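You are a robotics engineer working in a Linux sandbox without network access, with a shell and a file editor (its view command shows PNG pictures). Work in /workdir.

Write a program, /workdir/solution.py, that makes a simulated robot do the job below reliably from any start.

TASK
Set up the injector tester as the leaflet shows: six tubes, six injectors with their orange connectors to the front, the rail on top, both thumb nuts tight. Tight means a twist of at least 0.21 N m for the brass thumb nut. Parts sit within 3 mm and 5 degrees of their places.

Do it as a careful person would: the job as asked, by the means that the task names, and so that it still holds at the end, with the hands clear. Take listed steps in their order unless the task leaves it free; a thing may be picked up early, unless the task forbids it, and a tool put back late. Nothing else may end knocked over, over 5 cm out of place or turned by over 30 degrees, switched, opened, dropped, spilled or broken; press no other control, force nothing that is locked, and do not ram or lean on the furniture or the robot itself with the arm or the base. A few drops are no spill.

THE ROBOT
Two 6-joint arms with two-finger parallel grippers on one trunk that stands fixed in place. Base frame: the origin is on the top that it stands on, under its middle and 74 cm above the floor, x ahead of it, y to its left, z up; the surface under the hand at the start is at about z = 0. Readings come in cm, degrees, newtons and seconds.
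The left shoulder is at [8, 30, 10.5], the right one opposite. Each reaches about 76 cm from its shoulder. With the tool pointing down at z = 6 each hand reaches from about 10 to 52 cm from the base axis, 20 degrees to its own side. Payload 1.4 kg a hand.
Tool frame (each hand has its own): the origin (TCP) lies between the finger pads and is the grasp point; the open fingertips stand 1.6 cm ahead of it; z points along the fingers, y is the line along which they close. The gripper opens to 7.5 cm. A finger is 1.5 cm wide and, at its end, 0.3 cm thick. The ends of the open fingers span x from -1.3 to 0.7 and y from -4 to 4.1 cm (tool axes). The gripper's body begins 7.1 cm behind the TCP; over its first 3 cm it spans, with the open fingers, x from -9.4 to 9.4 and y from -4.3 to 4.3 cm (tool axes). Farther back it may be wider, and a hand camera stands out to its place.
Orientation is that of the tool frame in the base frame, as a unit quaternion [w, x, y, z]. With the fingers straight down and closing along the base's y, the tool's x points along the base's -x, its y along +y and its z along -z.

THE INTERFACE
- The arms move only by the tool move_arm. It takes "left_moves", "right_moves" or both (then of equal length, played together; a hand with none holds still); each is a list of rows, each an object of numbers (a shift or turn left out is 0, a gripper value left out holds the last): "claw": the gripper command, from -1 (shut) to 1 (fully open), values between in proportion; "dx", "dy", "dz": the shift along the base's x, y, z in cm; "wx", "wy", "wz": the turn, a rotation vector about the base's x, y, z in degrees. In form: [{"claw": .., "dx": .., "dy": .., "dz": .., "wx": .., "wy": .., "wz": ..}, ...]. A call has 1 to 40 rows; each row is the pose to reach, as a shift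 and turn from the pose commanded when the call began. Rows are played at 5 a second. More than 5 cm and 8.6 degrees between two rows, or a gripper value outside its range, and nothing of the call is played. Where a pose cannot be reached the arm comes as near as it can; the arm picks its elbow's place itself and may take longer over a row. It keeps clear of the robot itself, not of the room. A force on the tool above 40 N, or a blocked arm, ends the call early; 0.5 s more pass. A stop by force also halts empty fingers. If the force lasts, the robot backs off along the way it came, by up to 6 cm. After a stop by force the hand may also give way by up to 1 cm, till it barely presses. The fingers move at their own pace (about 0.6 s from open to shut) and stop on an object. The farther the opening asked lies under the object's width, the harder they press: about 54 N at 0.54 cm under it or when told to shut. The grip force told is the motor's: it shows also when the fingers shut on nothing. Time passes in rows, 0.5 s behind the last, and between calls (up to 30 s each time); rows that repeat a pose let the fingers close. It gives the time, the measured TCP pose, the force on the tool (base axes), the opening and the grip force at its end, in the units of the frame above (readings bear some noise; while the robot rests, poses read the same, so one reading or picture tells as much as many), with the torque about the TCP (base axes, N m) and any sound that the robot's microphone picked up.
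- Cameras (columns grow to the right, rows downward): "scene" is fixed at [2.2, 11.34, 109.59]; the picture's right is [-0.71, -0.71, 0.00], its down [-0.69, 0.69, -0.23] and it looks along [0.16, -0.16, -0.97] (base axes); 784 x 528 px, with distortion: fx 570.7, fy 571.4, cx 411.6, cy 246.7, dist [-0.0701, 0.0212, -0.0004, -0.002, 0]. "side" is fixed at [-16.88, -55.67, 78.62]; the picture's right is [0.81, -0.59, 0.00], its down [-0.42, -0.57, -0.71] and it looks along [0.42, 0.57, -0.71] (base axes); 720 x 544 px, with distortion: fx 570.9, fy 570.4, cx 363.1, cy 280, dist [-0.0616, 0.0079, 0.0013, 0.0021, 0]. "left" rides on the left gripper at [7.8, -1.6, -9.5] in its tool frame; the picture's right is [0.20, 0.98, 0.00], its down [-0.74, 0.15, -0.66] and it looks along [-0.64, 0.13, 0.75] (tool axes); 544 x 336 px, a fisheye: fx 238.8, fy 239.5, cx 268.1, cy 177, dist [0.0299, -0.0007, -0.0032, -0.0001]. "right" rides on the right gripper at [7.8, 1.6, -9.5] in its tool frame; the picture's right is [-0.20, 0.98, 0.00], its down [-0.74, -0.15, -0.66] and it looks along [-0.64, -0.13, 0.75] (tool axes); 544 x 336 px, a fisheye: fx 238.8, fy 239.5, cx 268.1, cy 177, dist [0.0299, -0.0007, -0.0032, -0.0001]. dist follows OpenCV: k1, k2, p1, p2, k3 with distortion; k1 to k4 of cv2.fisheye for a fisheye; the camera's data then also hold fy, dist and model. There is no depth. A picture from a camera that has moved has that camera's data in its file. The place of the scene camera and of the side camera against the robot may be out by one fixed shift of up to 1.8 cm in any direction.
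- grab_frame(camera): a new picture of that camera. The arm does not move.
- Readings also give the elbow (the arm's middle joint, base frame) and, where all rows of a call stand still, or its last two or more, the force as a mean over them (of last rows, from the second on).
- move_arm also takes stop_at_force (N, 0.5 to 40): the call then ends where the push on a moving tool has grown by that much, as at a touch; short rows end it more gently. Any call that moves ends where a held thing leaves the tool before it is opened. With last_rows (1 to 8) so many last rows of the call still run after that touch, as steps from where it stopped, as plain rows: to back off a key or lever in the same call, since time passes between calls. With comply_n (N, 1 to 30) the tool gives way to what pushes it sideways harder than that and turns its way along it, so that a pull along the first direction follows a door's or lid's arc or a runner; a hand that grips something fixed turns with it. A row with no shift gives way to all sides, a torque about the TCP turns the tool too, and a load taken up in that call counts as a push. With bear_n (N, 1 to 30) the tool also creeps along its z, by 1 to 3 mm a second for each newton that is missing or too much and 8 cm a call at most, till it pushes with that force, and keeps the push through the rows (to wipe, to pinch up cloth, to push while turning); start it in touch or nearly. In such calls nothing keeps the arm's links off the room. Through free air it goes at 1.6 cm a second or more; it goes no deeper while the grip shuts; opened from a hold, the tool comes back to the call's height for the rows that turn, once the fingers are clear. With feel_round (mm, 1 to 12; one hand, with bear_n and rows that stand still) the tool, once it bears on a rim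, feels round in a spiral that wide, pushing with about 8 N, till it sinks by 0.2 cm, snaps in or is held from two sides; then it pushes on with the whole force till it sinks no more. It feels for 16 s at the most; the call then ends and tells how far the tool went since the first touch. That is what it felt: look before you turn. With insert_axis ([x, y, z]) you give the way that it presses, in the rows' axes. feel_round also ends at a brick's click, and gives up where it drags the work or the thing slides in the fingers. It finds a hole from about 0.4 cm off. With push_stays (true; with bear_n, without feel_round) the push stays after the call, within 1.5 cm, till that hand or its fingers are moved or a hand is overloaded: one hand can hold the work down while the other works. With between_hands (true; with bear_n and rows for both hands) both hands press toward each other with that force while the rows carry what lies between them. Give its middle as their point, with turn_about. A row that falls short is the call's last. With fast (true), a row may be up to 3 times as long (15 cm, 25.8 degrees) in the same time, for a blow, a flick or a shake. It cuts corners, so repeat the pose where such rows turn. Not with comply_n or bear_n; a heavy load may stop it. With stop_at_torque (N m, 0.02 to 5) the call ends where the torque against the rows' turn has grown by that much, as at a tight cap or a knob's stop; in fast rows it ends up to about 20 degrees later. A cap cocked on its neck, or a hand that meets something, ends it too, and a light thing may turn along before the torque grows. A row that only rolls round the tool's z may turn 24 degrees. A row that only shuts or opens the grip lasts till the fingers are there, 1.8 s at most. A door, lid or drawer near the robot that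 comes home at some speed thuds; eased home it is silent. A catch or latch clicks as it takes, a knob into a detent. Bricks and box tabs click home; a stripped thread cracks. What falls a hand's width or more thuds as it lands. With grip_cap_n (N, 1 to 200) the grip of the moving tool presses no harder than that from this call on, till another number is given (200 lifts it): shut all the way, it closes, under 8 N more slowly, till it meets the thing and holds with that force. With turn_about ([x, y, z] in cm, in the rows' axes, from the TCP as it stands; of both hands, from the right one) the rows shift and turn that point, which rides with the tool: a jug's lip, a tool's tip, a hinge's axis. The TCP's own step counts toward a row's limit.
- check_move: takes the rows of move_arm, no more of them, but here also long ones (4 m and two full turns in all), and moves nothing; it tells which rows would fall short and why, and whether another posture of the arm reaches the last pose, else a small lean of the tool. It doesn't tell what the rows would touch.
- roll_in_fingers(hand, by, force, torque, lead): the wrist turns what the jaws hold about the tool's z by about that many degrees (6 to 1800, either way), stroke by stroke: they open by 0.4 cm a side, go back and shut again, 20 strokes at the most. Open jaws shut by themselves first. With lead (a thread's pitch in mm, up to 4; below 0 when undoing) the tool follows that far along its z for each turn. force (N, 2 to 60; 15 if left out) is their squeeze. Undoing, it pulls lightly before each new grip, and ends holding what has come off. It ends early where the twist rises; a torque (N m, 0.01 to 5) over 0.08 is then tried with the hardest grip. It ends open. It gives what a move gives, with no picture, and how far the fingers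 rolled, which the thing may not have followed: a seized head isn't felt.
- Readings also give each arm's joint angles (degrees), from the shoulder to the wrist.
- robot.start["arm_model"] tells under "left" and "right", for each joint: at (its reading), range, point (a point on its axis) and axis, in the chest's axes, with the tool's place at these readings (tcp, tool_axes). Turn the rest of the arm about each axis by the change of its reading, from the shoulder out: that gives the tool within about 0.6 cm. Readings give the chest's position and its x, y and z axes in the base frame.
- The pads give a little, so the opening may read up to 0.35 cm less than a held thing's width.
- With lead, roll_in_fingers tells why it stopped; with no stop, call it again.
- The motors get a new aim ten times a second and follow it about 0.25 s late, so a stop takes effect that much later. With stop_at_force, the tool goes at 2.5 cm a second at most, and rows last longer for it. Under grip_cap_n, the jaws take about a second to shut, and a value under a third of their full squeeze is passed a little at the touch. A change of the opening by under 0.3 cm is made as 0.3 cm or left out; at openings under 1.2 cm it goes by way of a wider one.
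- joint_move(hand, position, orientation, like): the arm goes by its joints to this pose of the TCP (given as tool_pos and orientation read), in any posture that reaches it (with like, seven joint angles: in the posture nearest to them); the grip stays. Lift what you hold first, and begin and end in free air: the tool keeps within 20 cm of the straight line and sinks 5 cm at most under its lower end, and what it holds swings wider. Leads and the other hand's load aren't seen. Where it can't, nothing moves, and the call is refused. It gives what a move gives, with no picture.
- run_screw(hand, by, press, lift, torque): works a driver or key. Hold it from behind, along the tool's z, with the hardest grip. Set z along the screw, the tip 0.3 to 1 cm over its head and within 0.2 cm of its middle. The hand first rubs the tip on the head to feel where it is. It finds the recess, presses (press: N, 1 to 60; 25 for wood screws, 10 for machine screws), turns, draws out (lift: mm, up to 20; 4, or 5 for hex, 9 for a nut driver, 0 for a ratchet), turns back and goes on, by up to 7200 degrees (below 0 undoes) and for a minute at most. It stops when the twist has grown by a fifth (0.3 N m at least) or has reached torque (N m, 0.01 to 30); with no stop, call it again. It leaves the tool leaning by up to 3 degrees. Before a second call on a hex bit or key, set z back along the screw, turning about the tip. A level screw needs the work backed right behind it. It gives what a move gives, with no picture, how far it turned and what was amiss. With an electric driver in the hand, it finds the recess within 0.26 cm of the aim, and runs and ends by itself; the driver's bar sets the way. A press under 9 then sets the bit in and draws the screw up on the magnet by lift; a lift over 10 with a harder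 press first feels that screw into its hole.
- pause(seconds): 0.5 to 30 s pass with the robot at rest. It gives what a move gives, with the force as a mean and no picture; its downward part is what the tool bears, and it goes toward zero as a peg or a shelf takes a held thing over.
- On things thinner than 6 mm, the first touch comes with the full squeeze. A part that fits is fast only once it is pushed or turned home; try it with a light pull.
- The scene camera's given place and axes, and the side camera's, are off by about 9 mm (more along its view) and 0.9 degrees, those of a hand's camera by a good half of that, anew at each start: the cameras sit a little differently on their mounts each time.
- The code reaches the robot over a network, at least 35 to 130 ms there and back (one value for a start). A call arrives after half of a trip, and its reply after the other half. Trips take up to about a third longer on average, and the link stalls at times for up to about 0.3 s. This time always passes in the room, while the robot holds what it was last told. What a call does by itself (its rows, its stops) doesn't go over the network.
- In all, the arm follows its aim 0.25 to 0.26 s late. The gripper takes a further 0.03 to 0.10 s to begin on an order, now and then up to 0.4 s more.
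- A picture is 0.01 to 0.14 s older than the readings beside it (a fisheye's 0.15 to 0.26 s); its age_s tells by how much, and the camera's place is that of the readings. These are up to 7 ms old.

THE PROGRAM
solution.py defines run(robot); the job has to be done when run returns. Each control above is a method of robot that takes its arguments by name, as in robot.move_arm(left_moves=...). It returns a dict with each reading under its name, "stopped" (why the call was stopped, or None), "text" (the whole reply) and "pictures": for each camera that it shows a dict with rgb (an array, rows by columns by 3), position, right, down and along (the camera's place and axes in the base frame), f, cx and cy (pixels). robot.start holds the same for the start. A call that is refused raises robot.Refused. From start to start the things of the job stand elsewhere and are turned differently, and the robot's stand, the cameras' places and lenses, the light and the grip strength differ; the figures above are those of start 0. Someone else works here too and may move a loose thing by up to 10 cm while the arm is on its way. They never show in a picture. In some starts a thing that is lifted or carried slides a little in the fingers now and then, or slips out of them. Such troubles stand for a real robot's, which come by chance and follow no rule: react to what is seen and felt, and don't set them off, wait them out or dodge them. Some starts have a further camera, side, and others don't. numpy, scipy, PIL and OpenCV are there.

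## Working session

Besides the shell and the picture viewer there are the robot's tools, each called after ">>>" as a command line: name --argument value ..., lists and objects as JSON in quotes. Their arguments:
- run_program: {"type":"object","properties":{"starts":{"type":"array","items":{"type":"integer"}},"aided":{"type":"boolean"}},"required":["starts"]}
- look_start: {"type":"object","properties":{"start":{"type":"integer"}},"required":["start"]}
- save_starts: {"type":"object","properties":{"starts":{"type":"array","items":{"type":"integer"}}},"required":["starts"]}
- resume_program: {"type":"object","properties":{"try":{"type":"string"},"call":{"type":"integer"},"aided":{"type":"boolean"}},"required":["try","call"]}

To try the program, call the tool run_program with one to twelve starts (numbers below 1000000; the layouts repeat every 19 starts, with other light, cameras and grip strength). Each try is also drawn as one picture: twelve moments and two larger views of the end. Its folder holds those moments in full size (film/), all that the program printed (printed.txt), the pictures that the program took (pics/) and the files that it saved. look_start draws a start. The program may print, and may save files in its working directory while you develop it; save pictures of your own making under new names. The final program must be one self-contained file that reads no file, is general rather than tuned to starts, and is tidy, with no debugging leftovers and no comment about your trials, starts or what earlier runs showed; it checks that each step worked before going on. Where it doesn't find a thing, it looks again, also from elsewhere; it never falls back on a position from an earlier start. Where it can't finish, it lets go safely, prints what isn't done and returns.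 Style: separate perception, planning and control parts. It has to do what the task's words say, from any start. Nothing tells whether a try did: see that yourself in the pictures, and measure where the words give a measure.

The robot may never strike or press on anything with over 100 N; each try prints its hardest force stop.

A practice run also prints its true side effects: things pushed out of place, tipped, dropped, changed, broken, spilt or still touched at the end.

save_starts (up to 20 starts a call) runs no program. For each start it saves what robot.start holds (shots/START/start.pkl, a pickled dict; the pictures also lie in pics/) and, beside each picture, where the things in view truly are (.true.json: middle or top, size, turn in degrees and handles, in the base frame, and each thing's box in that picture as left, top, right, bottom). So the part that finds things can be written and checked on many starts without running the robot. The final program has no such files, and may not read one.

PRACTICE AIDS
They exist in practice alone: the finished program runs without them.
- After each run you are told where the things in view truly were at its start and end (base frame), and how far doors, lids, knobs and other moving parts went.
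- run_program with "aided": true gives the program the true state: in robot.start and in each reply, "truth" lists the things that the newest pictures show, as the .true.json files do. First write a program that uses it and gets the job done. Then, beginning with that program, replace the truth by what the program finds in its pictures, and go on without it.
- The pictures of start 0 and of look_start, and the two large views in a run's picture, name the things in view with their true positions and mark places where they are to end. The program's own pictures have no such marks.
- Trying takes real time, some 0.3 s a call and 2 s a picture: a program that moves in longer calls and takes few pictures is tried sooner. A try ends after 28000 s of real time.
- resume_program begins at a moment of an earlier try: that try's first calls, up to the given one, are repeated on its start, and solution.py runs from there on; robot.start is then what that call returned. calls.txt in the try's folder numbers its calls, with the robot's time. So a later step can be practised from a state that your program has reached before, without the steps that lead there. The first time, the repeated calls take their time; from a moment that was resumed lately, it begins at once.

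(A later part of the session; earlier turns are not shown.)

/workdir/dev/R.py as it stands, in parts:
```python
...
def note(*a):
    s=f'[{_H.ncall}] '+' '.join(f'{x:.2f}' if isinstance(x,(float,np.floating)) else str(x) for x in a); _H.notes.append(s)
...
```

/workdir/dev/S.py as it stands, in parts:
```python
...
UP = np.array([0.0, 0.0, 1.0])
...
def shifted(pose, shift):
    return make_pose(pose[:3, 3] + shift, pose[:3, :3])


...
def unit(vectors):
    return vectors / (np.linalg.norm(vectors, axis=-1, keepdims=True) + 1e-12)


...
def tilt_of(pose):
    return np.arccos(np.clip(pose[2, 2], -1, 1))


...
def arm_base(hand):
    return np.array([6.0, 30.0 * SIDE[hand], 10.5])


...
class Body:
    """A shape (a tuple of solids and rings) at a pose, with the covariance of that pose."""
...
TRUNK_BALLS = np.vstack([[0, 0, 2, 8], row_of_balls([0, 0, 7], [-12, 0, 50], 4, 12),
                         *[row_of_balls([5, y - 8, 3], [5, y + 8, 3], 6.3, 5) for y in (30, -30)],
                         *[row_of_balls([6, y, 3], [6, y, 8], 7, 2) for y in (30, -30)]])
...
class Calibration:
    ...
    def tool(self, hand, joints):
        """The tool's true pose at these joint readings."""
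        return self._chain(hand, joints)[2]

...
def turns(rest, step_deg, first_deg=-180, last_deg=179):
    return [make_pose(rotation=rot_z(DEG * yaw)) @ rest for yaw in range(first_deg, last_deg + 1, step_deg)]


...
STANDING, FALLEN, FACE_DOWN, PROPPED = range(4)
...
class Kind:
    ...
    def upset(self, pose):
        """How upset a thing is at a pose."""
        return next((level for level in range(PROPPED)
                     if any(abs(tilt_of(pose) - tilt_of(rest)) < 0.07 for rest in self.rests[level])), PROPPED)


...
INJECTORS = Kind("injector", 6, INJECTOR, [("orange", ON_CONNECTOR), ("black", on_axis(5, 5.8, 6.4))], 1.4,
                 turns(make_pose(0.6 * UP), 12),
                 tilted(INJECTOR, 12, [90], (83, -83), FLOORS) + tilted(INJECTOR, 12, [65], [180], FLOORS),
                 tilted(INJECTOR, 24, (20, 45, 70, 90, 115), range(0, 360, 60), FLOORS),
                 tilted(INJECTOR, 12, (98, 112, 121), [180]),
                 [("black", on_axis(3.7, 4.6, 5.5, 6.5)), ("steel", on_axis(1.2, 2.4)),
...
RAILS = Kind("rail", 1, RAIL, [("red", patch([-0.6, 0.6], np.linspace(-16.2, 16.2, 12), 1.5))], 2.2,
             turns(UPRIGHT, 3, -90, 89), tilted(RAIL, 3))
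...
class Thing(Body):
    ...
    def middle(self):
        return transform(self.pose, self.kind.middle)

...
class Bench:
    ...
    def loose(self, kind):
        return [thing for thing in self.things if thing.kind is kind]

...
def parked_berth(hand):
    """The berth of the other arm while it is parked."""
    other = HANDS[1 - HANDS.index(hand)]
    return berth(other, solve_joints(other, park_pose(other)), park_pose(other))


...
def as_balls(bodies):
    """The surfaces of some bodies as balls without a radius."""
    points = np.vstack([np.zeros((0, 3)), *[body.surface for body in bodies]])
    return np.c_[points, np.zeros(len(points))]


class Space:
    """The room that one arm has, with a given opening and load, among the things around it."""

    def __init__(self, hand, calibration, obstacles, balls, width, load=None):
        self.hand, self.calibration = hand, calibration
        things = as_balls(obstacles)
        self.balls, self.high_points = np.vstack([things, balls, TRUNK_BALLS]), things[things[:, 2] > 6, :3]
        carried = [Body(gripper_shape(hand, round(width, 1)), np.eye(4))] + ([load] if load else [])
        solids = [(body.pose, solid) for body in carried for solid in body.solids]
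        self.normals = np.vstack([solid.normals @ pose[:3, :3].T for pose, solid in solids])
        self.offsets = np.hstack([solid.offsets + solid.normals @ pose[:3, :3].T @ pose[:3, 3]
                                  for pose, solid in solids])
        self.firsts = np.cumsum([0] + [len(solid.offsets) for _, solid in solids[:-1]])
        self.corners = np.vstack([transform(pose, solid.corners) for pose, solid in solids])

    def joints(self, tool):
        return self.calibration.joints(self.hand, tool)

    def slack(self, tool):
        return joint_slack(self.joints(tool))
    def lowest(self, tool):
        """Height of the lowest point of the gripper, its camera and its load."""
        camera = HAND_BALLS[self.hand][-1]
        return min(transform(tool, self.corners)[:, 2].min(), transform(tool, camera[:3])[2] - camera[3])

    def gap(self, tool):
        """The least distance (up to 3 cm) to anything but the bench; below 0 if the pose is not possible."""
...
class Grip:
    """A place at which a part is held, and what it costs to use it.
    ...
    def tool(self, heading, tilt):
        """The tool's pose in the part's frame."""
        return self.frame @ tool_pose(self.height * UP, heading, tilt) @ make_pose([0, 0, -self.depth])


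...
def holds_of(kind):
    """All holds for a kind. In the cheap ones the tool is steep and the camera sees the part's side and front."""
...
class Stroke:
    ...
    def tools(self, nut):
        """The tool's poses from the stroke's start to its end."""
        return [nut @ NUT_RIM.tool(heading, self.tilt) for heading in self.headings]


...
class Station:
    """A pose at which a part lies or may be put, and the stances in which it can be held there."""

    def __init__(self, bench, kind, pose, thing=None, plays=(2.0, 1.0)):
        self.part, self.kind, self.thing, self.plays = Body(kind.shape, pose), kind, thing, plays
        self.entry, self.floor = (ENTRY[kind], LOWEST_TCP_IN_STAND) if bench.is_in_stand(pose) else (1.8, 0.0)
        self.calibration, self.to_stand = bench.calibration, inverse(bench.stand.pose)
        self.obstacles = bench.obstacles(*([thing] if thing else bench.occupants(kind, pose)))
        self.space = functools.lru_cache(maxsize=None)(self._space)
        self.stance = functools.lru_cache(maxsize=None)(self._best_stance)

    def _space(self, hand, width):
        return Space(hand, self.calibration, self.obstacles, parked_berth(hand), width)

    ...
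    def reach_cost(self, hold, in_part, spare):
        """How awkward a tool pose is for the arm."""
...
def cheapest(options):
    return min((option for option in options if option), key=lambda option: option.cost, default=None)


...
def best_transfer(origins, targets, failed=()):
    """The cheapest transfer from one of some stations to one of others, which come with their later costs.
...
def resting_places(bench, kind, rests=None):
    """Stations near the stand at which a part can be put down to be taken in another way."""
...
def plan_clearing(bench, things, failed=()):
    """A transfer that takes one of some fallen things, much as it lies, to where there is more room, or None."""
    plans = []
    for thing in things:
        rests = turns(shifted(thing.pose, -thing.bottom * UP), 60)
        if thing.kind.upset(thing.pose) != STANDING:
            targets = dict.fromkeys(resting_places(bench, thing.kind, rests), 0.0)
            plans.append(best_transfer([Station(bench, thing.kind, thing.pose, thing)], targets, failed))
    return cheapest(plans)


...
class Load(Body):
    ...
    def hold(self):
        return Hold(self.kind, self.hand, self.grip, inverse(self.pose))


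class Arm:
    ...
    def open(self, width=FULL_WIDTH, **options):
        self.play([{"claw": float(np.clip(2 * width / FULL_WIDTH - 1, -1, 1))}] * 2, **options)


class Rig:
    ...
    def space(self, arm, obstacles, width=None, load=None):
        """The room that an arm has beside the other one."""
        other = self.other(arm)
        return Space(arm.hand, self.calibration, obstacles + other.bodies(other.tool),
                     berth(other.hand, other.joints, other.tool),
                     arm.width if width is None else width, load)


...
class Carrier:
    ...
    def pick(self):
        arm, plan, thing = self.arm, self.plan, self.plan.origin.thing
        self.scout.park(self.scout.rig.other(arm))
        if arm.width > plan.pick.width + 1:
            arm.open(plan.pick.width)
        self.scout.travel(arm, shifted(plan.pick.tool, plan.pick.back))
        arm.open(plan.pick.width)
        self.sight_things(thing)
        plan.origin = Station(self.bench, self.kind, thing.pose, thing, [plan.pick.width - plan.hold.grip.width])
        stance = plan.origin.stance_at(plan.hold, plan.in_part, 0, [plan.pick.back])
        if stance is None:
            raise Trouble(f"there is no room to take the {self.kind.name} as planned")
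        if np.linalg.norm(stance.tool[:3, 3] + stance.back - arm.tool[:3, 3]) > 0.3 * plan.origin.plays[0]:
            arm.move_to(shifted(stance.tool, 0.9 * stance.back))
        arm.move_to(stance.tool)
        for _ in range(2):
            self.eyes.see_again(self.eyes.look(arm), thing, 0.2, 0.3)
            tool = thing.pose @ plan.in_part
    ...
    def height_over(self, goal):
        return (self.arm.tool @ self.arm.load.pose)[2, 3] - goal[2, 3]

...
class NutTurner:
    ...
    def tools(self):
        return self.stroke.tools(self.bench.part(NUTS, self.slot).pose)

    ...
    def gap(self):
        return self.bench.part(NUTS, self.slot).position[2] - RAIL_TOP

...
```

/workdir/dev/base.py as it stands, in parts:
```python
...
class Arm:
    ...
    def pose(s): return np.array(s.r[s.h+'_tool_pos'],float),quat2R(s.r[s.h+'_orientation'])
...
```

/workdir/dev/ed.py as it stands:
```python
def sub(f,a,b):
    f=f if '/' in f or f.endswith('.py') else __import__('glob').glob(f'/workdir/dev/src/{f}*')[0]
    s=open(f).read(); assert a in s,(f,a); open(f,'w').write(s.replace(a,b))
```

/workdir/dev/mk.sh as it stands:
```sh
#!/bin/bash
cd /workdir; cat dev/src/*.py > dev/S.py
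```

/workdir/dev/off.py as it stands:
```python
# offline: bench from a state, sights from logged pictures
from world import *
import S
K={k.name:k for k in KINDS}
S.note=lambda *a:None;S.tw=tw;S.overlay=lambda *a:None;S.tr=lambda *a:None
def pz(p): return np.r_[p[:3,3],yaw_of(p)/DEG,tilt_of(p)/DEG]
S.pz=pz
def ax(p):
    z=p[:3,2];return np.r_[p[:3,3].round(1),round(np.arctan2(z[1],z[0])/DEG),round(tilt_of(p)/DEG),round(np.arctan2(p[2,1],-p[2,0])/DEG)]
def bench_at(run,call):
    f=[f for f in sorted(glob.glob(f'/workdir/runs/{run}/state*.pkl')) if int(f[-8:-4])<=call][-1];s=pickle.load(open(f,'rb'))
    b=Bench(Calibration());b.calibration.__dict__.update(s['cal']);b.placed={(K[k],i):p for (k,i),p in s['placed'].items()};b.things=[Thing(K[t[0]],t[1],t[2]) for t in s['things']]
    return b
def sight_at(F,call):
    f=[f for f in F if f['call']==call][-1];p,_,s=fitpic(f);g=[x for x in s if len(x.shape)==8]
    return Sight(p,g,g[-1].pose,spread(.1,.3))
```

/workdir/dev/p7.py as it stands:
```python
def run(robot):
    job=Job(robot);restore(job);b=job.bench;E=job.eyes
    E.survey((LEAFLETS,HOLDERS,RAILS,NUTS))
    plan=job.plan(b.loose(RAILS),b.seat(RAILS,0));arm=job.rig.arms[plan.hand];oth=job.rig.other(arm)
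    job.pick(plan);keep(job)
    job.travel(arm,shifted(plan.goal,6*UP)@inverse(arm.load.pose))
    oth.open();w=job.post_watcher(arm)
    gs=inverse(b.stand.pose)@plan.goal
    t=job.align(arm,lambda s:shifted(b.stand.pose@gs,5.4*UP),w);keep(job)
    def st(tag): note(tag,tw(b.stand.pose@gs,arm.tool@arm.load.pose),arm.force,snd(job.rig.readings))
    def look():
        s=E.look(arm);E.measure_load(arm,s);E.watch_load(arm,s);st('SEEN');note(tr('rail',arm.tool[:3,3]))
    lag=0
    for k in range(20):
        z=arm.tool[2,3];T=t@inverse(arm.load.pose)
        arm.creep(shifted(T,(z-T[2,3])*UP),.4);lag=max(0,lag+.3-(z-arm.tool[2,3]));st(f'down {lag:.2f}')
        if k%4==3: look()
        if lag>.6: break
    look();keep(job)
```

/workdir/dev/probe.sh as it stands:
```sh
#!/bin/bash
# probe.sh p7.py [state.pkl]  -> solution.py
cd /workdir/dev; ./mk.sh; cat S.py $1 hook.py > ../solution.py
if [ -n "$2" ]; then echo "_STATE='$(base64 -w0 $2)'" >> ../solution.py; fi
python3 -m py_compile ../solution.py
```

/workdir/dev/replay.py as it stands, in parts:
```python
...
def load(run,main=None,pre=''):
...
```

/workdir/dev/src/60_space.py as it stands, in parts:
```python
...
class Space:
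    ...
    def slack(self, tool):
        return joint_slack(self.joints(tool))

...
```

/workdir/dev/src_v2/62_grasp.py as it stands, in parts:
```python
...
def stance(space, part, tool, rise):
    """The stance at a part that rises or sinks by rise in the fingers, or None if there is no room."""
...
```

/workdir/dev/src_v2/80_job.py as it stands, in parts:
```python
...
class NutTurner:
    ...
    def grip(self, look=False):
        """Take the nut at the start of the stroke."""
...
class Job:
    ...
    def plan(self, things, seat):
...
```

```bash
cd /workdir/dev; python3 - <<'E'
from ed import sub
sub('62','''         RAILS: [Grip(3.5, 0.9, 1.4, (-45, 90), rock=1.0), Grip(1.6, 0.3, 2.54, (-45, 60), (-90, 90), cost=2),
''','''         RAILS: [Grip(3.5, 0.9, 1.4, (-45, 90), range(-70, 71, 10), rock=1.0),
                 Grip(1.6, 0.3, 2.54, (-45, 60), (-90, 90), cost=2),
''')
sub('80','''            if self.height_over(goal) < 0.45:''','''            if self.height_over(goal) < min(0.45 + 0.08 * attempt, entry / 2):''')
E
./mk.sh; cd ..; grep -n "TROUBLE\|PLAN thumb\|DROPPED\|lowered\|SIDE" runs/025_start90/notes.txt | awk -F'[][]' '($2>500)' | cut -d: -f2- | cut -c1-200; grep -h "thud\|heard\|sound" runs/025_start90/calls.txt | head -5 | cut -c1-200; ls runs/025_start90 | grep -v "^o[0-9]\|^state"
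```

```text
[510] lowered 0 [ 0.03 -0.01  0.01  0.21 -0.15  0.07] ([30.7, -27.3, 13.8], -90.0, 1, [10.4, 17.2])
[530] CARRY TROUBLE the right arm stopped: the arm fell short ['right hand out of reach, approached as far as the arm can: row 24 (row 24: joint 4 at its end (1 is at the shoulder); short by 0.7 cm an
[548] lowered 0 [-0.03  0.04  0.05  0.25  0.17 -0.37] ([43.4, -20.5, 2.1], 81.0, 0, [0.0, 4.1])
[550] TROUBLE the right arm stopped: the arm fell short []
[586] lowered 0 [ 0.02 -0.02  0.29  0.22 -0.   -0.07] ([15.6, -8.7, 2.1], 90.0, 0, [0.0, 4.1])
[646] lowered 0 [-0.07 -0.08  0.08 -0.1  -1.23 -0.16] ([31.5, -25.0, 18.1], 90.0, 0, [16.0, 20.1])
[654] == PLAN thumb nut right grip 0 4.49 [ 43.8  -52.65   0.04   0.01   0.04] -> [31.37 -9.73 19.3   0.06  0.  ] [ 0.47 -0.17 -0.87]
[669] DROPPED thumb nut 10.39 []
[669] CARRY TROUBLE injected drop []
[669] TROUBLE injected drop []
[677] == PLAN thumb nut right grip 0 4.47 [ 43.85 -52.69   0.    -7.48   0.  ] -> [31.37 -9.73 19.3   0.06  0.  ] [-0.07 -0.5  -0.87]
[692] DROPPED thumb nut 9.15 []
[692] CARRY TROUBLE injected drop []
[692] TROUBLE injected drop []
[707] == PLAN thumb nut left grip 0 5.81 [51.21  2.56 -0.15  0.03  0.14] -> [31.37 -9.73 19.3   0.06  0.  ] [ 0.54 -0.45 -0.71]
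[724] DROPPED thumb nut 9.51 []
[724] CARRY TROUBLE injected drop []
[724] TROUBLE injected drop []
[733] == PLAN thumb nut right grip 0 6.51 [ 44.   -52.48   0.     1.03   0.01] -> [31.37 -9.72 19.3   0.06  0.  ] [ 0.36  0.14 -0.92]
[740] CARRY TROUBLE something is not where it was []
[740] TROUBLE something is not where it was []
[758] == PLAN thumb nut right grip 0 9.24 [ 47.8  -58.65   0.09  -0.66   0.01] -> [31.37 -9.72 19.3   0.06  0.  ] [ 0.2  -0.57 -0.79]
[772] DROPPED thumb nut 9.18 []
[772] CARRY TROUBLE injected drop []
[772] TROUBLE injected drop []
[779] == PLAN thumb nut right grip 0 11.81 [51.33  2.86 -0.15 -0.07  0.02] -> [31.37 -9.72 19.3   0.06  0.  ] [ 0.7  -0.12 -0.71]
[794] DROPPED thumb nut 5.73 []
[794] CARRY TROUBLE injected drop []
[794] TROUBLE injected drop []
[812] == PLAN thumb nut left grip 0 7.10 [51.07  2.82  0.   -2.24  0.01] -> [31.37 -9.72 19.3   0.06  0.  ] [ 0.56 -0.23 -0.79]
[830] DROPPED thumb nut 9.91 []
[830] CARRY TROUBLE injected drop []
[830] TROUBLE injected drop []
[839] == PLAN thumb nut right grip 1 12.42 [ 47.73 -58.82   0.1   -0.94   0.02] -> [31.36 -9.72 19.3   0.07  0.  ] [ 0.24 -0.3  -0.92]
[866] lowered 0 [ 0.07 -0.06  1.35 -1.02 -0.31  0.15] ([31.6, -9.6, 21.6], -11.0, 1, [20.6, 22.5])
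[886] lowered 1 [-0.04  0.01  0.03 -0.38 -0.1  -0.14] ([31.5, -9.8, 20.3], -11.0, 0, [19.3, 21.2])
[977] == PLAN thumb nut right grip 0 4.76 [50.93  2.81  0.   -0.79  0.01] -> [ 31.41 -40.13  19.3    0.07   0.  ] [ 0.18  0.47 -0.87]
[1001] lowered 0 [-0.07 -0.04  0.06  0.48 -0.1   0.16] ([31.5, -40.2, 20.3], 166.0, 0, [19.3, 21.2])
calls.txt
film
film.png
fits.pkl
log.pkl
notes.txt
pics
printed.txt
solution.py
```

```bash
cd /workdir; grep -h "\] TROUBLE" runs/021*/notes.txt runs/024*/notes.txt | sed 's/^\[[0-9]*\] TROUBLE //; s/\[.*//' | sort | uniq -c; grep -h "CARRY TROUBLE.*fell short" runs/02[2-5]*/notes.txt | cut -c60-300; grep -h -B1 "no hand can take the rail" runs/025*/notes.txt | cut -c1-100 | head -12; cat dev/src/57_bench.py | sed -n 60,146p
```

```text
      9 no loose injector is to be found 
      2 no loose tube is to be found 
      4 something is not where it was 
      1 the fingers missed the rail 
     20 the fingers missed the thumb nut 
      1 the injector does not go in 
      2 the injector does not sit right 
      1 the left arm stopped: stopped in row 14 (left hand): the held thing left the tool; the commanded pose is now the measured one 
      1 the left arm stopped: stopped in row 18 (left hand): the held thing left the tool; the commanded pose is now the measured one 
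      1 the left arm stopped: stopped in row 3 (left hand): the held thing left the tool; the commanded pose is now the measured one 
      2 the left arm stopped: stopped in row 4 (left hand): the held thing left the tool; the commanded pose is now the measured one 
      2 the left arm stopped: stopped in row 9 (left hand): the held thing left the tool; the commanded pose is now the measured one 
      1 the right arm stopped: stopped in row 14 (right hand): the held thing left the tool; the commanded pose is now the measured one 
      1 the right arm stopped: stopped in row 15 (right hand): the held thing left the tool; the commanded pose is now the measured one 
      1 the right arm stopped: stopped in row 3 (right hand): the held thing left the tool; the commanded pose is now the measured one 
      1 the right arm stopped: stopped in row 4 (right hand): the held thing left the tool; the commanded pose is now the measured one 
      1 the right arm stopped: the arm fell short 
      1 there is no room to take the injector as planned 
rt ['left hand out of reach, approached as far as the arm can: row 33 (row 33: joint 4 at its end (1 is at the shoulder); short by 0.8 cm and 2.0 degrees)']
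rt ['right hand out of reach, approached as far as the arm can: row 24 (row 24: joint 4 at its end (1 is at the shoulder); short by 0.7 cm and 3.0 degrees)']
[537] SIDE 1
[537] TROUBLE no hand can take the rail as it lies []
--
[689] SIDE 1
[689] TROUBLE no hand can take the rail as it lies []
--
[500] SIDE -1
[500] TROUBLE no hand can take the rail as it lies []
--
[763] SIDE 1
[763] TROUBLE no hand can take the rail as it lies []
--
        return self.calibration.stand @ make_pose([0, y, SEAT_Z[kind]])

    def part(self, kind, slot):
        return Body(kind.shape, self.calibration.stand @ self.placed[kind, slot])

    def put(self, kind, slot, rise=0.0):
        self.placed[kind, slot] = shifted(inverse(self.calibration.stand) @ self.seat(kind, slot), rise * UP)

    def loosen(self, kind, slot, pose):
        """Count a placed part as a loose thing at a pose, or as lost if there is none."""
        del self.placed[kind, slot]
        if pose is not None:
            self.things.append(Thing(kind, pose, CONFIRMED))

    def has_twin(self, thing):
        """Whether a thing is only another sighting of one that is trusted."""
        return any(other.trust != DOUBTED and np.linalg.norm(other.middle - thing.middle) < 1.3
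                   for other in self.loose(thing.kind) if other is not thing)

    def is_in_stand(self, pose):
        x, y, z = transform(inverse(self.calibration.stand), pose[:3, 3])
        return abs(x) < 2.5 and abs(y) < 17 and z > 1.5 and abs(pose[2, 2]) > 0.92

    def occupants(self, kind, pose):
        """The loose things of a kind that are in the way of another one at a pose."""
        return [thing for thing in self.loose(kind) if thing.distance(Body(kind.shape, pose).surface).min() < 0.2]

    def loose(self, kind):
        return [thing for thing in self.things if thing.kind is kind]

    def bodies(self, *without):
        """All but the stand, and but some loose things or (kind, slot) pairs."""
        return ([self.part(*key) for key in self.placed if key not in without]
                + [thing for thing in self.things if thing not in without])

    def obstacles(self, *without):
        return [self.stand] + self.bodies(*without)

    def landmarks(self):
        """The stand and the parts that it holds in known poses, and the keys of these parts."""
        keys = [key for key in self.placed if key[0] is not NUTS]
        return [self.stand] + [self.part(*key) for key in keys], keys

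    def missing(self):
        """The kinds of which fewer things are known than there are."""
        return [kind for kind in KINDS if len(self.loose(kind)) + sum(k is kind for k, _ in self.placed) < kind.number]

    def is_possible(self, kind, pose, upset):
        """Whether a thing can rest at a pose: not inside a big thing, not in the air, and not propped on nothing."""
        body = Body(kind.shape, pose)
        big = [self.stand] + [thing for thing in self.things if thing.kind in KINDS[:min(2, KINDS.index(kind))]]
        if any(other.distance(transform(pose, kind.core)).min() < 0 for other in big):
            return False
        supports = big if body.bottom > 1 else self.obstacles() if upset == PROPPED else None
        return supports is None or any(other.distance(body.surface).min() < 0.8 for other in supports)

    def matches(self, view, screens, kind, upset, rise=0.1, near=None):
        """The good matches for the things of a kind in a top view, or for those near a point; the best come first."""
        def is_wanted(kind, pose, level):
            return ((near is None or np.linalg.norm((transform(pose, kind.middle) - near)[:2]) < 2.2 + 0.08 * kind.size)
                    and self.is_possible(kind, pose, level))

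        hiding = screens + self.obstacles(*[t for t in self.things if t.kind is kind or t.kind is not LEAFLETS])
        return sorted((match for match in find(view, kind, hiding, upset, rise, is_wanted)
                       if match.quality >= FOUND[kind] and match.share > 0.4), key=lambda match: -match.quality)

    def take_in(self, view, screens, kinds, upset, rise=0.1):
        """Add the things that a top view shows and that are new, and doubt those that it lacks."""
        for kind in kinds:
            shown = [Thing(kind, self.part(*key).pose) for key in self.placed if key[0] is kind]
            for match in self.matches(view, screens, kind, upset, rise):
                new = Thing(kind, match.pose)
                if (len(shown) < kind.number + (kind.number > 1)
                        and not any(new.is_in_line(view.picture, other) for other in shown)):
                    shown.append(new)
                    if not any(new.is_like(known) for known in self.loose(kind)):
                        self.things.append(new)
            for thing in self.loose(kind):
                if not any(thing.is_like(other) for other in shown) and self.is_gone(view.picture, thing, screens):
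                    thing.trust = DOUBTED

    def is_gone(self, picture, thing, screens):
        match = fit_body(picture, thing.shape, thing.pose, on_bench(thing.pose, 0.5, 3),
                         screens + self.obstacles(thing))
        return match.share > 0.7 and match.quality < FOUND[thing.kind] - 0.15
```

```bash
cd /workdir/dev; python3 - <<'E'
from ed import sub
sub('60','''            if self.slack(pose) > 1:
                return pose''','''            if self.slack(pose) > min(self.slack(tool) - 0.5, 3.0):
                return pose''')
sub('90','''            except Trouble as new_trouble:
                trouble = new_trouble
''','''            except (Trouble, ArithmeticError, LookupError, ValueError) as new_trouble:
                trouble = new_trouble
                if not isinstance(trouble, Trouble): note('TROUBLE BUG', _tb.format_exc())  #D
''')
E
grep -n "self.slack(pose) > min" -B8 src/60_space.py | head -3; cd ..; grep -n "TROUBLE\|PLAN\|DROPPED\|survey\|see inj" runs/025_start87/notes.txt | grep -v CARRY | tail -42 | head -30 | cut -d: -f2- | cut -c1-170; grep -h -B12 "CARRY TROUBLE.*left the tool" runs/01[6-9]*/notes.txt runs/02*/notes.txt | grep -c PLAN; for f in runs/01[6-9]*/notes.txt runs/02*/notes.txt; do awk -v f=$(basename $(dirname $f)) '/== PLAN/{k=$4} /CARRY TROUBLE.*left the tool/{printf "%s:%s ", f, k}' $f; done | sed 's/_start/_/g'
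```

```text
92-
93-    def raised(self, tool, height, inward=0.0):
94-        """A pose above tool, tilted outward as far as the wrist needs, with nothing below height."""
[643] survey [('lea', 1, 58, -4, 1), ('hol', 1, 64, 9, 0), ('rai', 1, 46, -8, 0), ('thu', 1, 47, 22, 0), ('thu', 1, 33, -30, 0), ('tub', 2, 58, -18, 90), ('hol', 2, 21, -
[661] survey [('lea', 1, 58, -4, 1), ('hol', 1, 64, 9, 0), ('rai', 1, 46, -8, 0), ('thu', 1, 47, 22, 0), ('thu', 1, 33, -30, 0), ('tub', 2, 58, -18, 90), ('hol', 2, 21, -
[676] survey [('lea', 1, 58, -4, 1), ('hol', 1, 64, 9, 0), ('rai', 1, 46, -8, 0), ('thu', 1, 47, 22, 0), ('thu', 1, 33, -30, 0), ('tub', 2, 58, -18, 90), ('hol', 2, 21, -
[689] survey [('lea', 1, 58, -4, 1), ('hol', 1, 64, 9, 0), ('rai', 1, 46, -8, 0), ('thu', 1, 47, 22, 0), ('thu', 1, 33, -30, 0), ('tub', 2, 58, -18, 90), ('hol', 2, 21, -
[705] survey [('lea', 1, 58, -4, 1), ('hol', 1, 64, 9, 0), ('rai', 1, 46, -8, 0), ('thu', 1, 47, 22, 0), ('thu', 1, 33, -30, 0), ('tub', 2, 58, -18, 90), ('hol', 2, 21, -
[709]   see injector 0 0.85 168 1.00 [-0.43 -0.07  0.22  0.38  3.01 -0.01]
[709]   see injector 0 0.85 169 1.00 [ -0.01  -0.14   0.01   0.02  -0.37 -10.17]
[709] TROUBLE no hand can take the injector as it lies []
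[711] survey [('lea', 1, 58, -4, 1), ('hol', 1, 64, 9, 0), ('rai', 1, 46, -8, 0), ('thu', 1, 47, 22, 0), ('thu', 1, 33, -30, 0), ('tub', 2, 58, -18, 90), ('hol', 2, 21, -
[717] survey [('lea', 1, 58, -4, 1), ('hol', 1, 64, 9, 0), ('rai', 1, 46, -8, 0), ('thu', 1, 47, 22, 0), ('thu', 1, 33, -30, 0), ('tub', 2, 58, -18, 90), ('hol', 2, 21, -
[735] survey [('lea', 1, 58, -4, 1), ('hol', 1, 64, 9, 0), ('rai', 1, 46, -8, 0), ('thu', 1, 47, 22, 0), ('thu', 1, 33, -30, 0), ('tub', 2, 58, -18, 90), ('hol', 2, 21, -
[750] survey [('lea', 1, 58, -4, 1), ('hol', 1, 64, 9, 0), ('rai', 1, 46, -8, 0), ('thu', 1, 47, 22, 0), ('thu', 1, 33, -30, 0), ('tub', 2, 58, -18, 90), ('hol', 2, 21, -
[764] survey [('lea', 1, 58, -4, 1), ('hol', 1, 64, 9, 0), ('rai', 1, 46, -8, 0), ('thu', 1, 47, 22, 0), ('thu', 1, 33, -30, 0), ('tub', 2, 58, -18, 90), ('hol', 2, 21, -
[780] survey [('lea', 1, 58, -4, 1), ('hol', 1, 64, 9, 0), ('rai', 1, 46, -8, 0), ('thu', 1, 47, 22, 0), ('thu', 1, 33, -30, 0), ('tub', 2, 58, -18, 90), ('hol', 2, 21, -
[789] survey [('lea', 1, 58, -4, 1), ('hol', 1, 64, 9, 0), ('rai', 1, 46, -8, 0), ('thu', 1, 47, 22, 0), ('thu', 1, 33, -30, 0), ('tub', 2, 58, -18, 90), ('hol', 2, 21, -
[790] TROUBLE no loose injector is to be found []
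[791] survey [('lea', 1, 58, -4, 1), ('hol', 1, 64, 9, 0), ('rai', 1, 46, -8, 0), ('thu', 1, 47, 22, 0), ('thu', 1, 33, -30, 0), ('tub', 2, 58, -18, 90), ('hol', 2, 21, -
[791] TROUBLE no loose injector is to be found []
[792] survey [('lea', 1, 58, -4, 1), ('hol', 1, 64, 9, 0), ('rai', 1, 46, -8, 0), ('thu', 1, 47, 22, 0), ('thu', 1, 33, -30, 0), ('tub', 2, 58, -18, 90), ('hol', 2, 21, -
[792] TROUBLE no loose injector is to be found []
[793] survey [('lea', 1, 58, -4, 1), ('hol', 1, 64, 9, 0), ('rai', 1, 46, -8, 0), ('thu', 1, 47, 22, 0), ('thu', 1, 33, -30, 0), ('tub', 2, 58, -18, 90), ('hol', 2, 21, -
[793] TROUBLE no loose injector is to be found []
[794] survey [('lea', 1, 58, -4, 1), ('hol', 1, 64, 9, 0), ('rai', 1, 46, -8, 0), ('thu', 1, 47, 22, 0), ('thu', 1, 33, -30, 0), ('tub', 2, 58, -18, 90), ('hol', 2, 21, -
[797]   see injector 0 0.86 166 1.00 [-0.59 -0.05  0.23  0.52  4.12 -0.01]
[797] TROUBLE no hand can take the injector as it lies []
[798] survey [('lea', 1, 58, -4, 1), ('hol', 1, 64, 9, 0), ('rai', 1, 46, -8, 0), ('thu', 1, 47, 22, 0), ('thu', 1, 33, -30, 0), ('tub', 2, 58, -18, 90), ('hol', 2, 21, -
[798] TROUBLE no loose injector is to be found []
[799] survey [('lea', 1, 58, -4, 1), ('hol', 1, 64, 9, 0), ('rai', 1, 46, -8, 0), ('thu', 1, 47, 22, 0), ('thu', 1, 33, -30, 0), ('tub', 2, 58, -18, 90), ('hol', 2, 21, -
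[799] TROUBLE no loose injector is to be found []
[800] survey [('lea', 1, 58, -4, 1), ('hol', 1, 64, 9, 0), ('rai', 1, 46, -8, 0), ('thu', 1, 47, 22, 0), ('thu', 1, 33, -30, 0), ('tub', 2, 58, -18, 90), ('hol', 2, 21, -
20
018_3:rail 020_6:tube 020_6:injector 020_6:thumb 020_9:injector 021_32:rail 021_35:thumb 021_36:rail 022_44:rail 022_46:injector 022_46:injector 022_47:rail 022_47:rail 022_52:tube 022_52:injector 024_58:thumb 024_59:thumb 024_60:tube 024_60:injector 024_70:thumb 024_70:thumb 024_73:thumb 024_73:thumb 025_85:rail 
```

```bash
cd /workdir/dev; python3 - <<'E'
from ed import sub
sub('60','''            if self.slack(pose) > min(self.slack(tool) - 0.5, 3.0):''','''            if self.slack(pose) > wanted:''')
sub('60','''        out = unit((tool[:3, 3] - arm_base(self.hand)) * [1, 1, 0])
''','''        out, wanted = unit((tool[:3, 3] - arm_base(self.hand)) * [1, 1, 0]), np.clip(self.slack(tool) - 0.5, 1, 3)
''')
E
./mk.sh; cd ..; python3 - <<'E'
import pickle,cv2,numpy as np
L=pickle.load(open('runs/025_start87/log.pkl','rb'))
c=[i for i,l in enumerate(L) if l[0]=='grab_frame' and l[1]['camera']=='scene']
a=cv2.imdecode(L[c[-1]][2]['pictures']['scene']['rgb'],1)[:,:,::-1]
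b=cv2.imdecode(L[709][2]['pictures'][L[709][1]['camera']]['rgb'],1)[::-1,::-1,::-1]
o=np.zeros((528,784+544,3),np.uint8);o[:,:784]=a;o[:336,784:]=b;cv2.imwrite('v/a.png',o)
E
```

```text
(no output)
```

View /workdir/v/a.png

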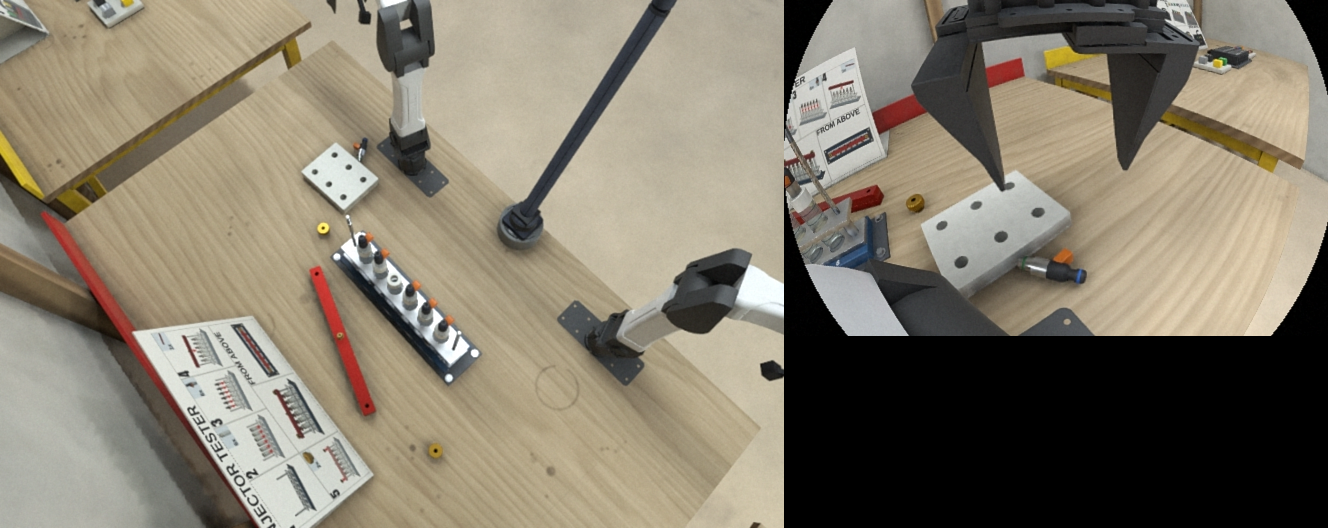

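```bash
cd /workdir/dev; cat > t_foot.py <<'E'
from off import *
import collections,sys
np.set_printoptions(suppress=True,precision=2,linewidth=170)
def case(run):
    for f in sorted(glob.glob(f'/workdir/runs/{run}/state*.pkl'))[::-1]:
        b=bench_at(run,int(f[-8:-4]));t=[t for t in b.loose(INJECTORS) if t.middle[0]<17 and tilt_of(t.pose)>.5]
        if t: return b,t[0]
    return None,None
for run in ('025_start87','020_start0','020_start11'):
    try: b,t=case(run)
    except Exception as e: print(run,e);continue
    if not b: print(run,'none');continue
    print(run,ax(t.pose),t.middle,[(x.kind.name[:3],x.middle.round()) for x in b.things if x.middle[1]<-25])
    T0=S.TRUNK_BALLS.copy()
    for shrink in (0,1.5,3):
        S.TRUNK_BALLS[:]=T0-[0,0,0,shrink]
        st=Station(b,INJECTORS,t.pose,t);c=collections.Counter();best=[]
        for h in holds_of(INJECTORS):
            if h.hand!='right':continue
            tool=t.pose@h.tools[0]
            if st.reach_cost(h,h.tools[0],0)==np.inf: c['reach']+=1;continue
            sp=st.space('right',h.grip.width+1)
            if sp.lowest(tool)<-.25: c['low']+=1;continue
            g=sp.gap(tool);e=Space('right',b.calibration,[],parked_berth('right'),h.grip.width+1).gap(tool)
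            c['ok1' if st.stance(h) else 'ok0' if st.stance(h,0) else 'self' if e<.1 else 'things' if g<.1 else 'way']+=1
        t0=time.time();p=plan_clearing(b,[t])
        print('  ',shrink,dict(c),p and round(p.cost))
    S.TRUNK_BALLS[:]=T0
E
python3 t_foot.py
```

```text
025_start87 [  15.3  -38.8    1.6 -144.    94.   -95. ] [ 12.78 -42.77   1.13] [('thu', array([ 33., -30.,   1.])), ('hol', array([ 21., -38.,   2.])), ('inj', array([ 13., -43.,   1.]))]
   0 {'reach': 1652, 'low': 38, 'self': 187} None
   1.5 {'reach': 1652, 'low': 38, 'ok0': 18, 'self': 107, 'way': 8, 'ok1': 24, 'things': 30} 35
   3 {'reach': 1652, 'low': 38, 'ok0': 33, 'ok1': 64, 'self': 58, 'things': 32} 22
020_start0 [ 12.7 -30.3   1.1 -89.   88.   87. ] [ 11.01 -34.72   1.34] [('hol', array([ 24., -34.,   2.])), ('inj', array([ 11., -35.,   1.]))]
   0 {'reach': 1677, 'low': 45, 'self': 155} None
   1.5 {'reach': 1677, 'low': 45, 'self': 139, 'ok0': 6, 'way': 5, 'ok1': 5} 25
   3 {'reach': 1677, 'low': 45, 'self': 130, 'ok1': 19, 'ok0': 6} 15
020_start11 none
```

```bash
cd /workdir/dev; python3 - <<'E'
from ed import sub
sub('60','''    """The room that one arm has, with a given opening and load, among the things around it."""

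    def __init__(self, hand, calibration, obstacles, balls, width, load=None):
        self.hand, self.calibration = hand, calibration
        things = as_balls(obstacles)
        self.balls, self.high_points = np.vstack([things, balls, TRUNK_BALLS]), things[things[:, 2] > 6, :3]
''','''    """The room that one arm has, with a given opening and load, among the things around it.

    inroad is how far the arm may enter the ample room that is otherwise kept round the trunk.
    """

    def __init__(self, hand, calibration, obstacles, balls, width, load=None, inroad=0.0):
        self.hand, self.calibration = hand, calibration
        things = as_balls(obstacles)
        self.balls = np.vstack([things, balls, TRUNK_BALLS - [0, 0, 0, inroad]])
        self.high_points = things[things[:, 2] > 6, :3]
''')
sub('64','''plays=(2.0, 1.0)):
        self.part, self.kind, self.thing, self.plays = Body(kind.shape, pose), kind, thing, plays
''','''plays=(2.0, 1.0), inroad=0.0):
        self.part, self.kind, self.thing, self.plays, self.inroad = Body(kind.shape, pose), kind, thing, plays, inroad
''')
sub('64','''parked_berth(hand), width)''','''parked_berth(hand), width, inroad=self.inroad)''')
sub('64','''    plans = []
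    for thing in things:
        rests = turns(shifted(thing.pose, -thing.bottom * UP), 60)
        if thing.kind.upset(thing.pose) != STANDING:
            targets = dict.fromkeys(resting_places(bench, thing.kind, rests), 0.0)
            plans.append(best_transfer([Station(bench, thing.kind, thing.pose, thing)], targets, failed))
    return cheapest(plans)
''','''    for inroad, thing in itertools.product((0.0, 0.8, 1.6, 2.4), things):
        if thing.kind.upset(thing.pose) != STANDING:
            origin = Station(bench, thing.kind, thing.pose, thing, inroad=inroad)
            places = resting_places(bench, thing.kind, turns(shifted(thing.pose, -thing.bottom * UP), 60))
            if plan := best_transfer([origin], dict.fromkeys(places, 0.0), failed):
                return plan
    return None
''')
sub('80','''        plan.origin = Station(self.bench, self.kind, thing.pose, thing, [plan.pick.width - plan.hold.grip.width])
''','''        plan.origin = Station(self.bench, self.kind, thing.pose, thing, [plan.pick.width - plan.hold.grip.width],
                              plan.origin.inroad)
''')
E
./mk.sh; python3 - <<'E'
from off import *
run='025_start87'
for f in sorted(glob.glob(f'/workdir/runs/{run}/state*.pkl')):
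    c=int(f[-8:-4]);b=bench_at(run,c)
    if 380<c<712: print(c,len(b.placed),[(t.trust,t.middle.round()) for t in b.loose(INJECTORS)])
E
grep -n "DROPPED\|no hand" ../runs/025_start87/notes.txt | cut -c1-120
```

```text
392 9 [(1, array([ 16., -34.,   5.])), (1, array([ 23., -33.,   5.])), (2, array([ 13., -43.,   1.]))]
423 10 [(1, array([ 16., -34.,   5.])), (2, array([ 13., -43.,   1.]))]
452 11 [(0, array([ 13., -43.,   1.]))]
472 11 [(0, array([ 13., -43.,   1.]))]
555 11 []
636 11 []
709 11 [(0, array([ 13., -43.,   1.]))]
319:[287] DROPPED injector 2.05 [([13.3, -41.5, 0.9], -55.0, 90)]
529:[452] TROUBLE no hand can take the injector as it lies []
559:[472] TROUBLE no hand can take the injector as it lies []
797:[709] TROUBLE no hand can take the injector as it lies []
904:[797] TROUBLE no hand can take the injector as it lies []
944:[806] TROUBLE no hand can take the injector as it lies []
```

```bash
cd /workdir/dev; cat > p16.py <<'E'


def setup(job):
    job.steps=job.steps[:14]
E
./probe.sh p16.py ../runs/025_start87/state0423.pkl; ls -la ../solution.py
```

```text
-rw-r--r-- 1 agent agent 237742 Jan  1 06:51 ../solution.py
```

>>> resume_program --try "025_start87" --call 423 --aided true

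```text
start 87: the program ran to its end; ended at 1617 s after 251 calls; force stops 0; side effects: none; picture: runs/026_start87/film.png
truly, at the start (base frame, cm): measuring tube middle [39.6, 15.1, 5.0], turned -69.0 degrees; fuel injector middle [17.7, -33.8, 4.0], turned -86.0 degrees; measuring tube middle [21.0, 15.6, 5.0], turned -14.0 degrees; fuel injector middle [18.0, -38.8, 4.0], turned -86.0 degrees; measuring tube middle [26.9, 26.8, 5.0], turned -65.0 degrees; fuel injector middle [18.4, -43.8, 4.0], turned -86.0 degrees; measuring tube middle [45.2, 15.2, 5.0], turned -73.0 degrees; fuel injector middle [24.2, -33.3, 4.0], turned -86.0 degrees; measuring tube middle [37.0, 22.0, 5.0], turned -53.0 degrees; fuel injector middle [24.5, -38.3, 4.0], turned -86.0 degrees; measuring tube middle [25.7, 38.1, 5.0], turned -122.0 degrees; fuel injector middle [24.8, -43.3, 4.0], turned -86.0 degrees; red fuel rail middle [46.4, -8.0, 2.1], turned 71.0 degrees; brass thumb nut middle [47.1, 21.8, 1.0], turned 68.0 degrees; brass thumb nut middle [33.3, -30.4, 1.0], turned -67.0 degrees; injector holder middle [21.8, -38.5, 1.1], turned -86.0 degrees
truly, at the end (base frame, cm): measuring tube middle [31.5, -2.7, 7.0], turned -138.0 degrees; fuel injector middle [30.7, -2.7, 13.8], turned -89.0 degrees; measuring tube middle [31.5, -11.9, 7.0], turned -23.0 degrees; fuel injector middle [30.8, 2.0, 13.8], turned -91.0 degrees; measuring tube middle [31.5, 1.9, 7.0], turned -85.0 degrees; fuel injector middle [30.7, -7.3, 13.8], turned -90.0 degrees; measuring tube middle [31.5, -7.3, 7.0], turned -73.0 degrees; fuel injector middle [30.7, -11.8, 13.8], turned -90.0 degrees; measuring tube middle [31.5, -16.5, 7.0], turned -123.0 degrees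; fuel injector middle [30.8, -16.6, 13.8], turned -90.0 degrees; measuring tube middle [31.5, 6.5, 7.0], turned 149.0 degrees; fuel injector middle [30.8, 6.5, 13.8], turned -89.0 degrees; red fuel rail middle [46.4, -8.0, 2.1], turned 71.0 degrees; brass thumb nut middle [47.1, 21.8, 1.0], turned 68.0 degrees; brass thumb nut middle [33.3, -30.4, 1.0], turned -67.0 degrees; injector holder middle [21.9, -38.5, 1.1], turned -86.0 degrees
Not done: rail, 1 of 1 not in place.
Not done: thumb nut, 2 of 2 not in place.
All steps are carried out.
[70] TROUBLE no hand can take the injector as it lies []
[200] TROUBLE the injector does not sit right [] [251] calls 251 real 942.82 in calls 607.67
```

```bash
cd /workdir; grep "TROUBLE\|PLAN\|gripped\|lowered" runs/026_start87/notes.txt | cut -c1-170; cd dev; ./probe.sh p0.py
```

```text
[0] == PLAN injector right grip 1 11.81 [ 18.1  -33.65   0.81   3.63   0.02] -> [31.21 -2.71 10.4  -0.04  0.  ] [ 0.17  0.34 -0.92]
[7] gripped 1.26 [ 1.4 -0.9  0.2] 56.5
[24] lowered 0 [ 0.03  0.   -0.01  0.15 -0.34  0.31] ([30.7, -2.7, 13.8], -89.0, 0, [10.4, 17.2])
[27] == PLAN injector right grip 3 29.37 [ 15.34 -38.95   1.12 131.99  89.92] -> [ 42.45 -39.23   0.93 -48.01  89.92] [-0.41 -0.29 -0.87]
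[44] gripped 1.25 [ 2.5 -0.7  9.5] 57.2
[62] lowered 0 [ 0.1   0.11 -0.03  0.22  0.13  0.16] ([45.2, -36.7, 1.1], -62.0, 89, [0.0, 2.3])
[70] TROUBLE no hand can take the injector as it lies []
[78] == PLAN injector right grip 4 25.01 [ 42.31 -38.95   0.77 -57.18  90.35] -> [  48.61  -23.55    0.97 -177.18   90.35] [-0.05  0.06 -1.  ]
[86] gripped 1.76 [ 1.2 -0.4  2.5] 57.1
[101] lowered 0 [-0.03  0.11 -0.06  0.05  0.06 -0.16] ([50.0, -26.9, 1.1], -7.0, 91, [0.1, 2.2])
[108] == PLAN injector right grip 3 54.05 [  48.65  -23.39    0.7  -177.74   90.34] -> [ 44.7  -35.86   0.94 157.    90.  ] [ 0.08  0.01 -1.  ]
[117] gripped 1.25 [-2.8 -0.4  0.7] 56.7
[132] lowered 0 [-0.03  0.06  0.14 -0.2   0.13 -0.33] ([44.0, -39.2, 1.2], 161.0, 91, [0.0, 2.4])
[139] == PLAN injector right grip 3 31.98 [ 44.76 -35.92   0.77 145.2   89.02] -> [ 31.19  -7.32  10.4  -60.06   0.  ] [ 0.33  0.5  -0.8 ]
[146] gripped 1.25 [-1.   1.5  0.8] 57.2
[162] lowered 0 [-0.06 -0.03  0.    0.   -0.17  0.2 ] ([31.0, -6.6, 13.8], -151.0, 1, [10.4, 17.2])
[169] == PLAN injector left grip 0 5.27 [ 31.31  -7.4   10.38 -58.38   0.02] -> [31.19 -7.33 10.4  -0.06  0.  ] [ 0.18 -0.46 -0.87]
[178] gripped 1.78 [ 2.5 -3.7  1.2] 57.3
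[197] lowered 0 [ 0.08  0.06  0.02 -0.23 -0.52  0.71] ([30.7, -7.3, 13.8], -89.0, 1, [10.4, 17.3])
[200] TROUBLE the injector does not sit right []
[208] == PLAN injector right grip 0 5.61 [ 31.21  -7.32  10.39 -15.51   0.33] -> [31.19 -7.33 10.4  -0.05  0.  ] [ 0.38 -0.03 -0.93]
[217] gripped 1.77 [-2.2 -1.4 -0.4] 57.2
[236] lowered 0 [ 0.02  0.04  0.02  0.45 -0.32 -0.1 ] ([30.7, -7.3, 13.8], -90.0, 1, [10.4, 17.2])
```

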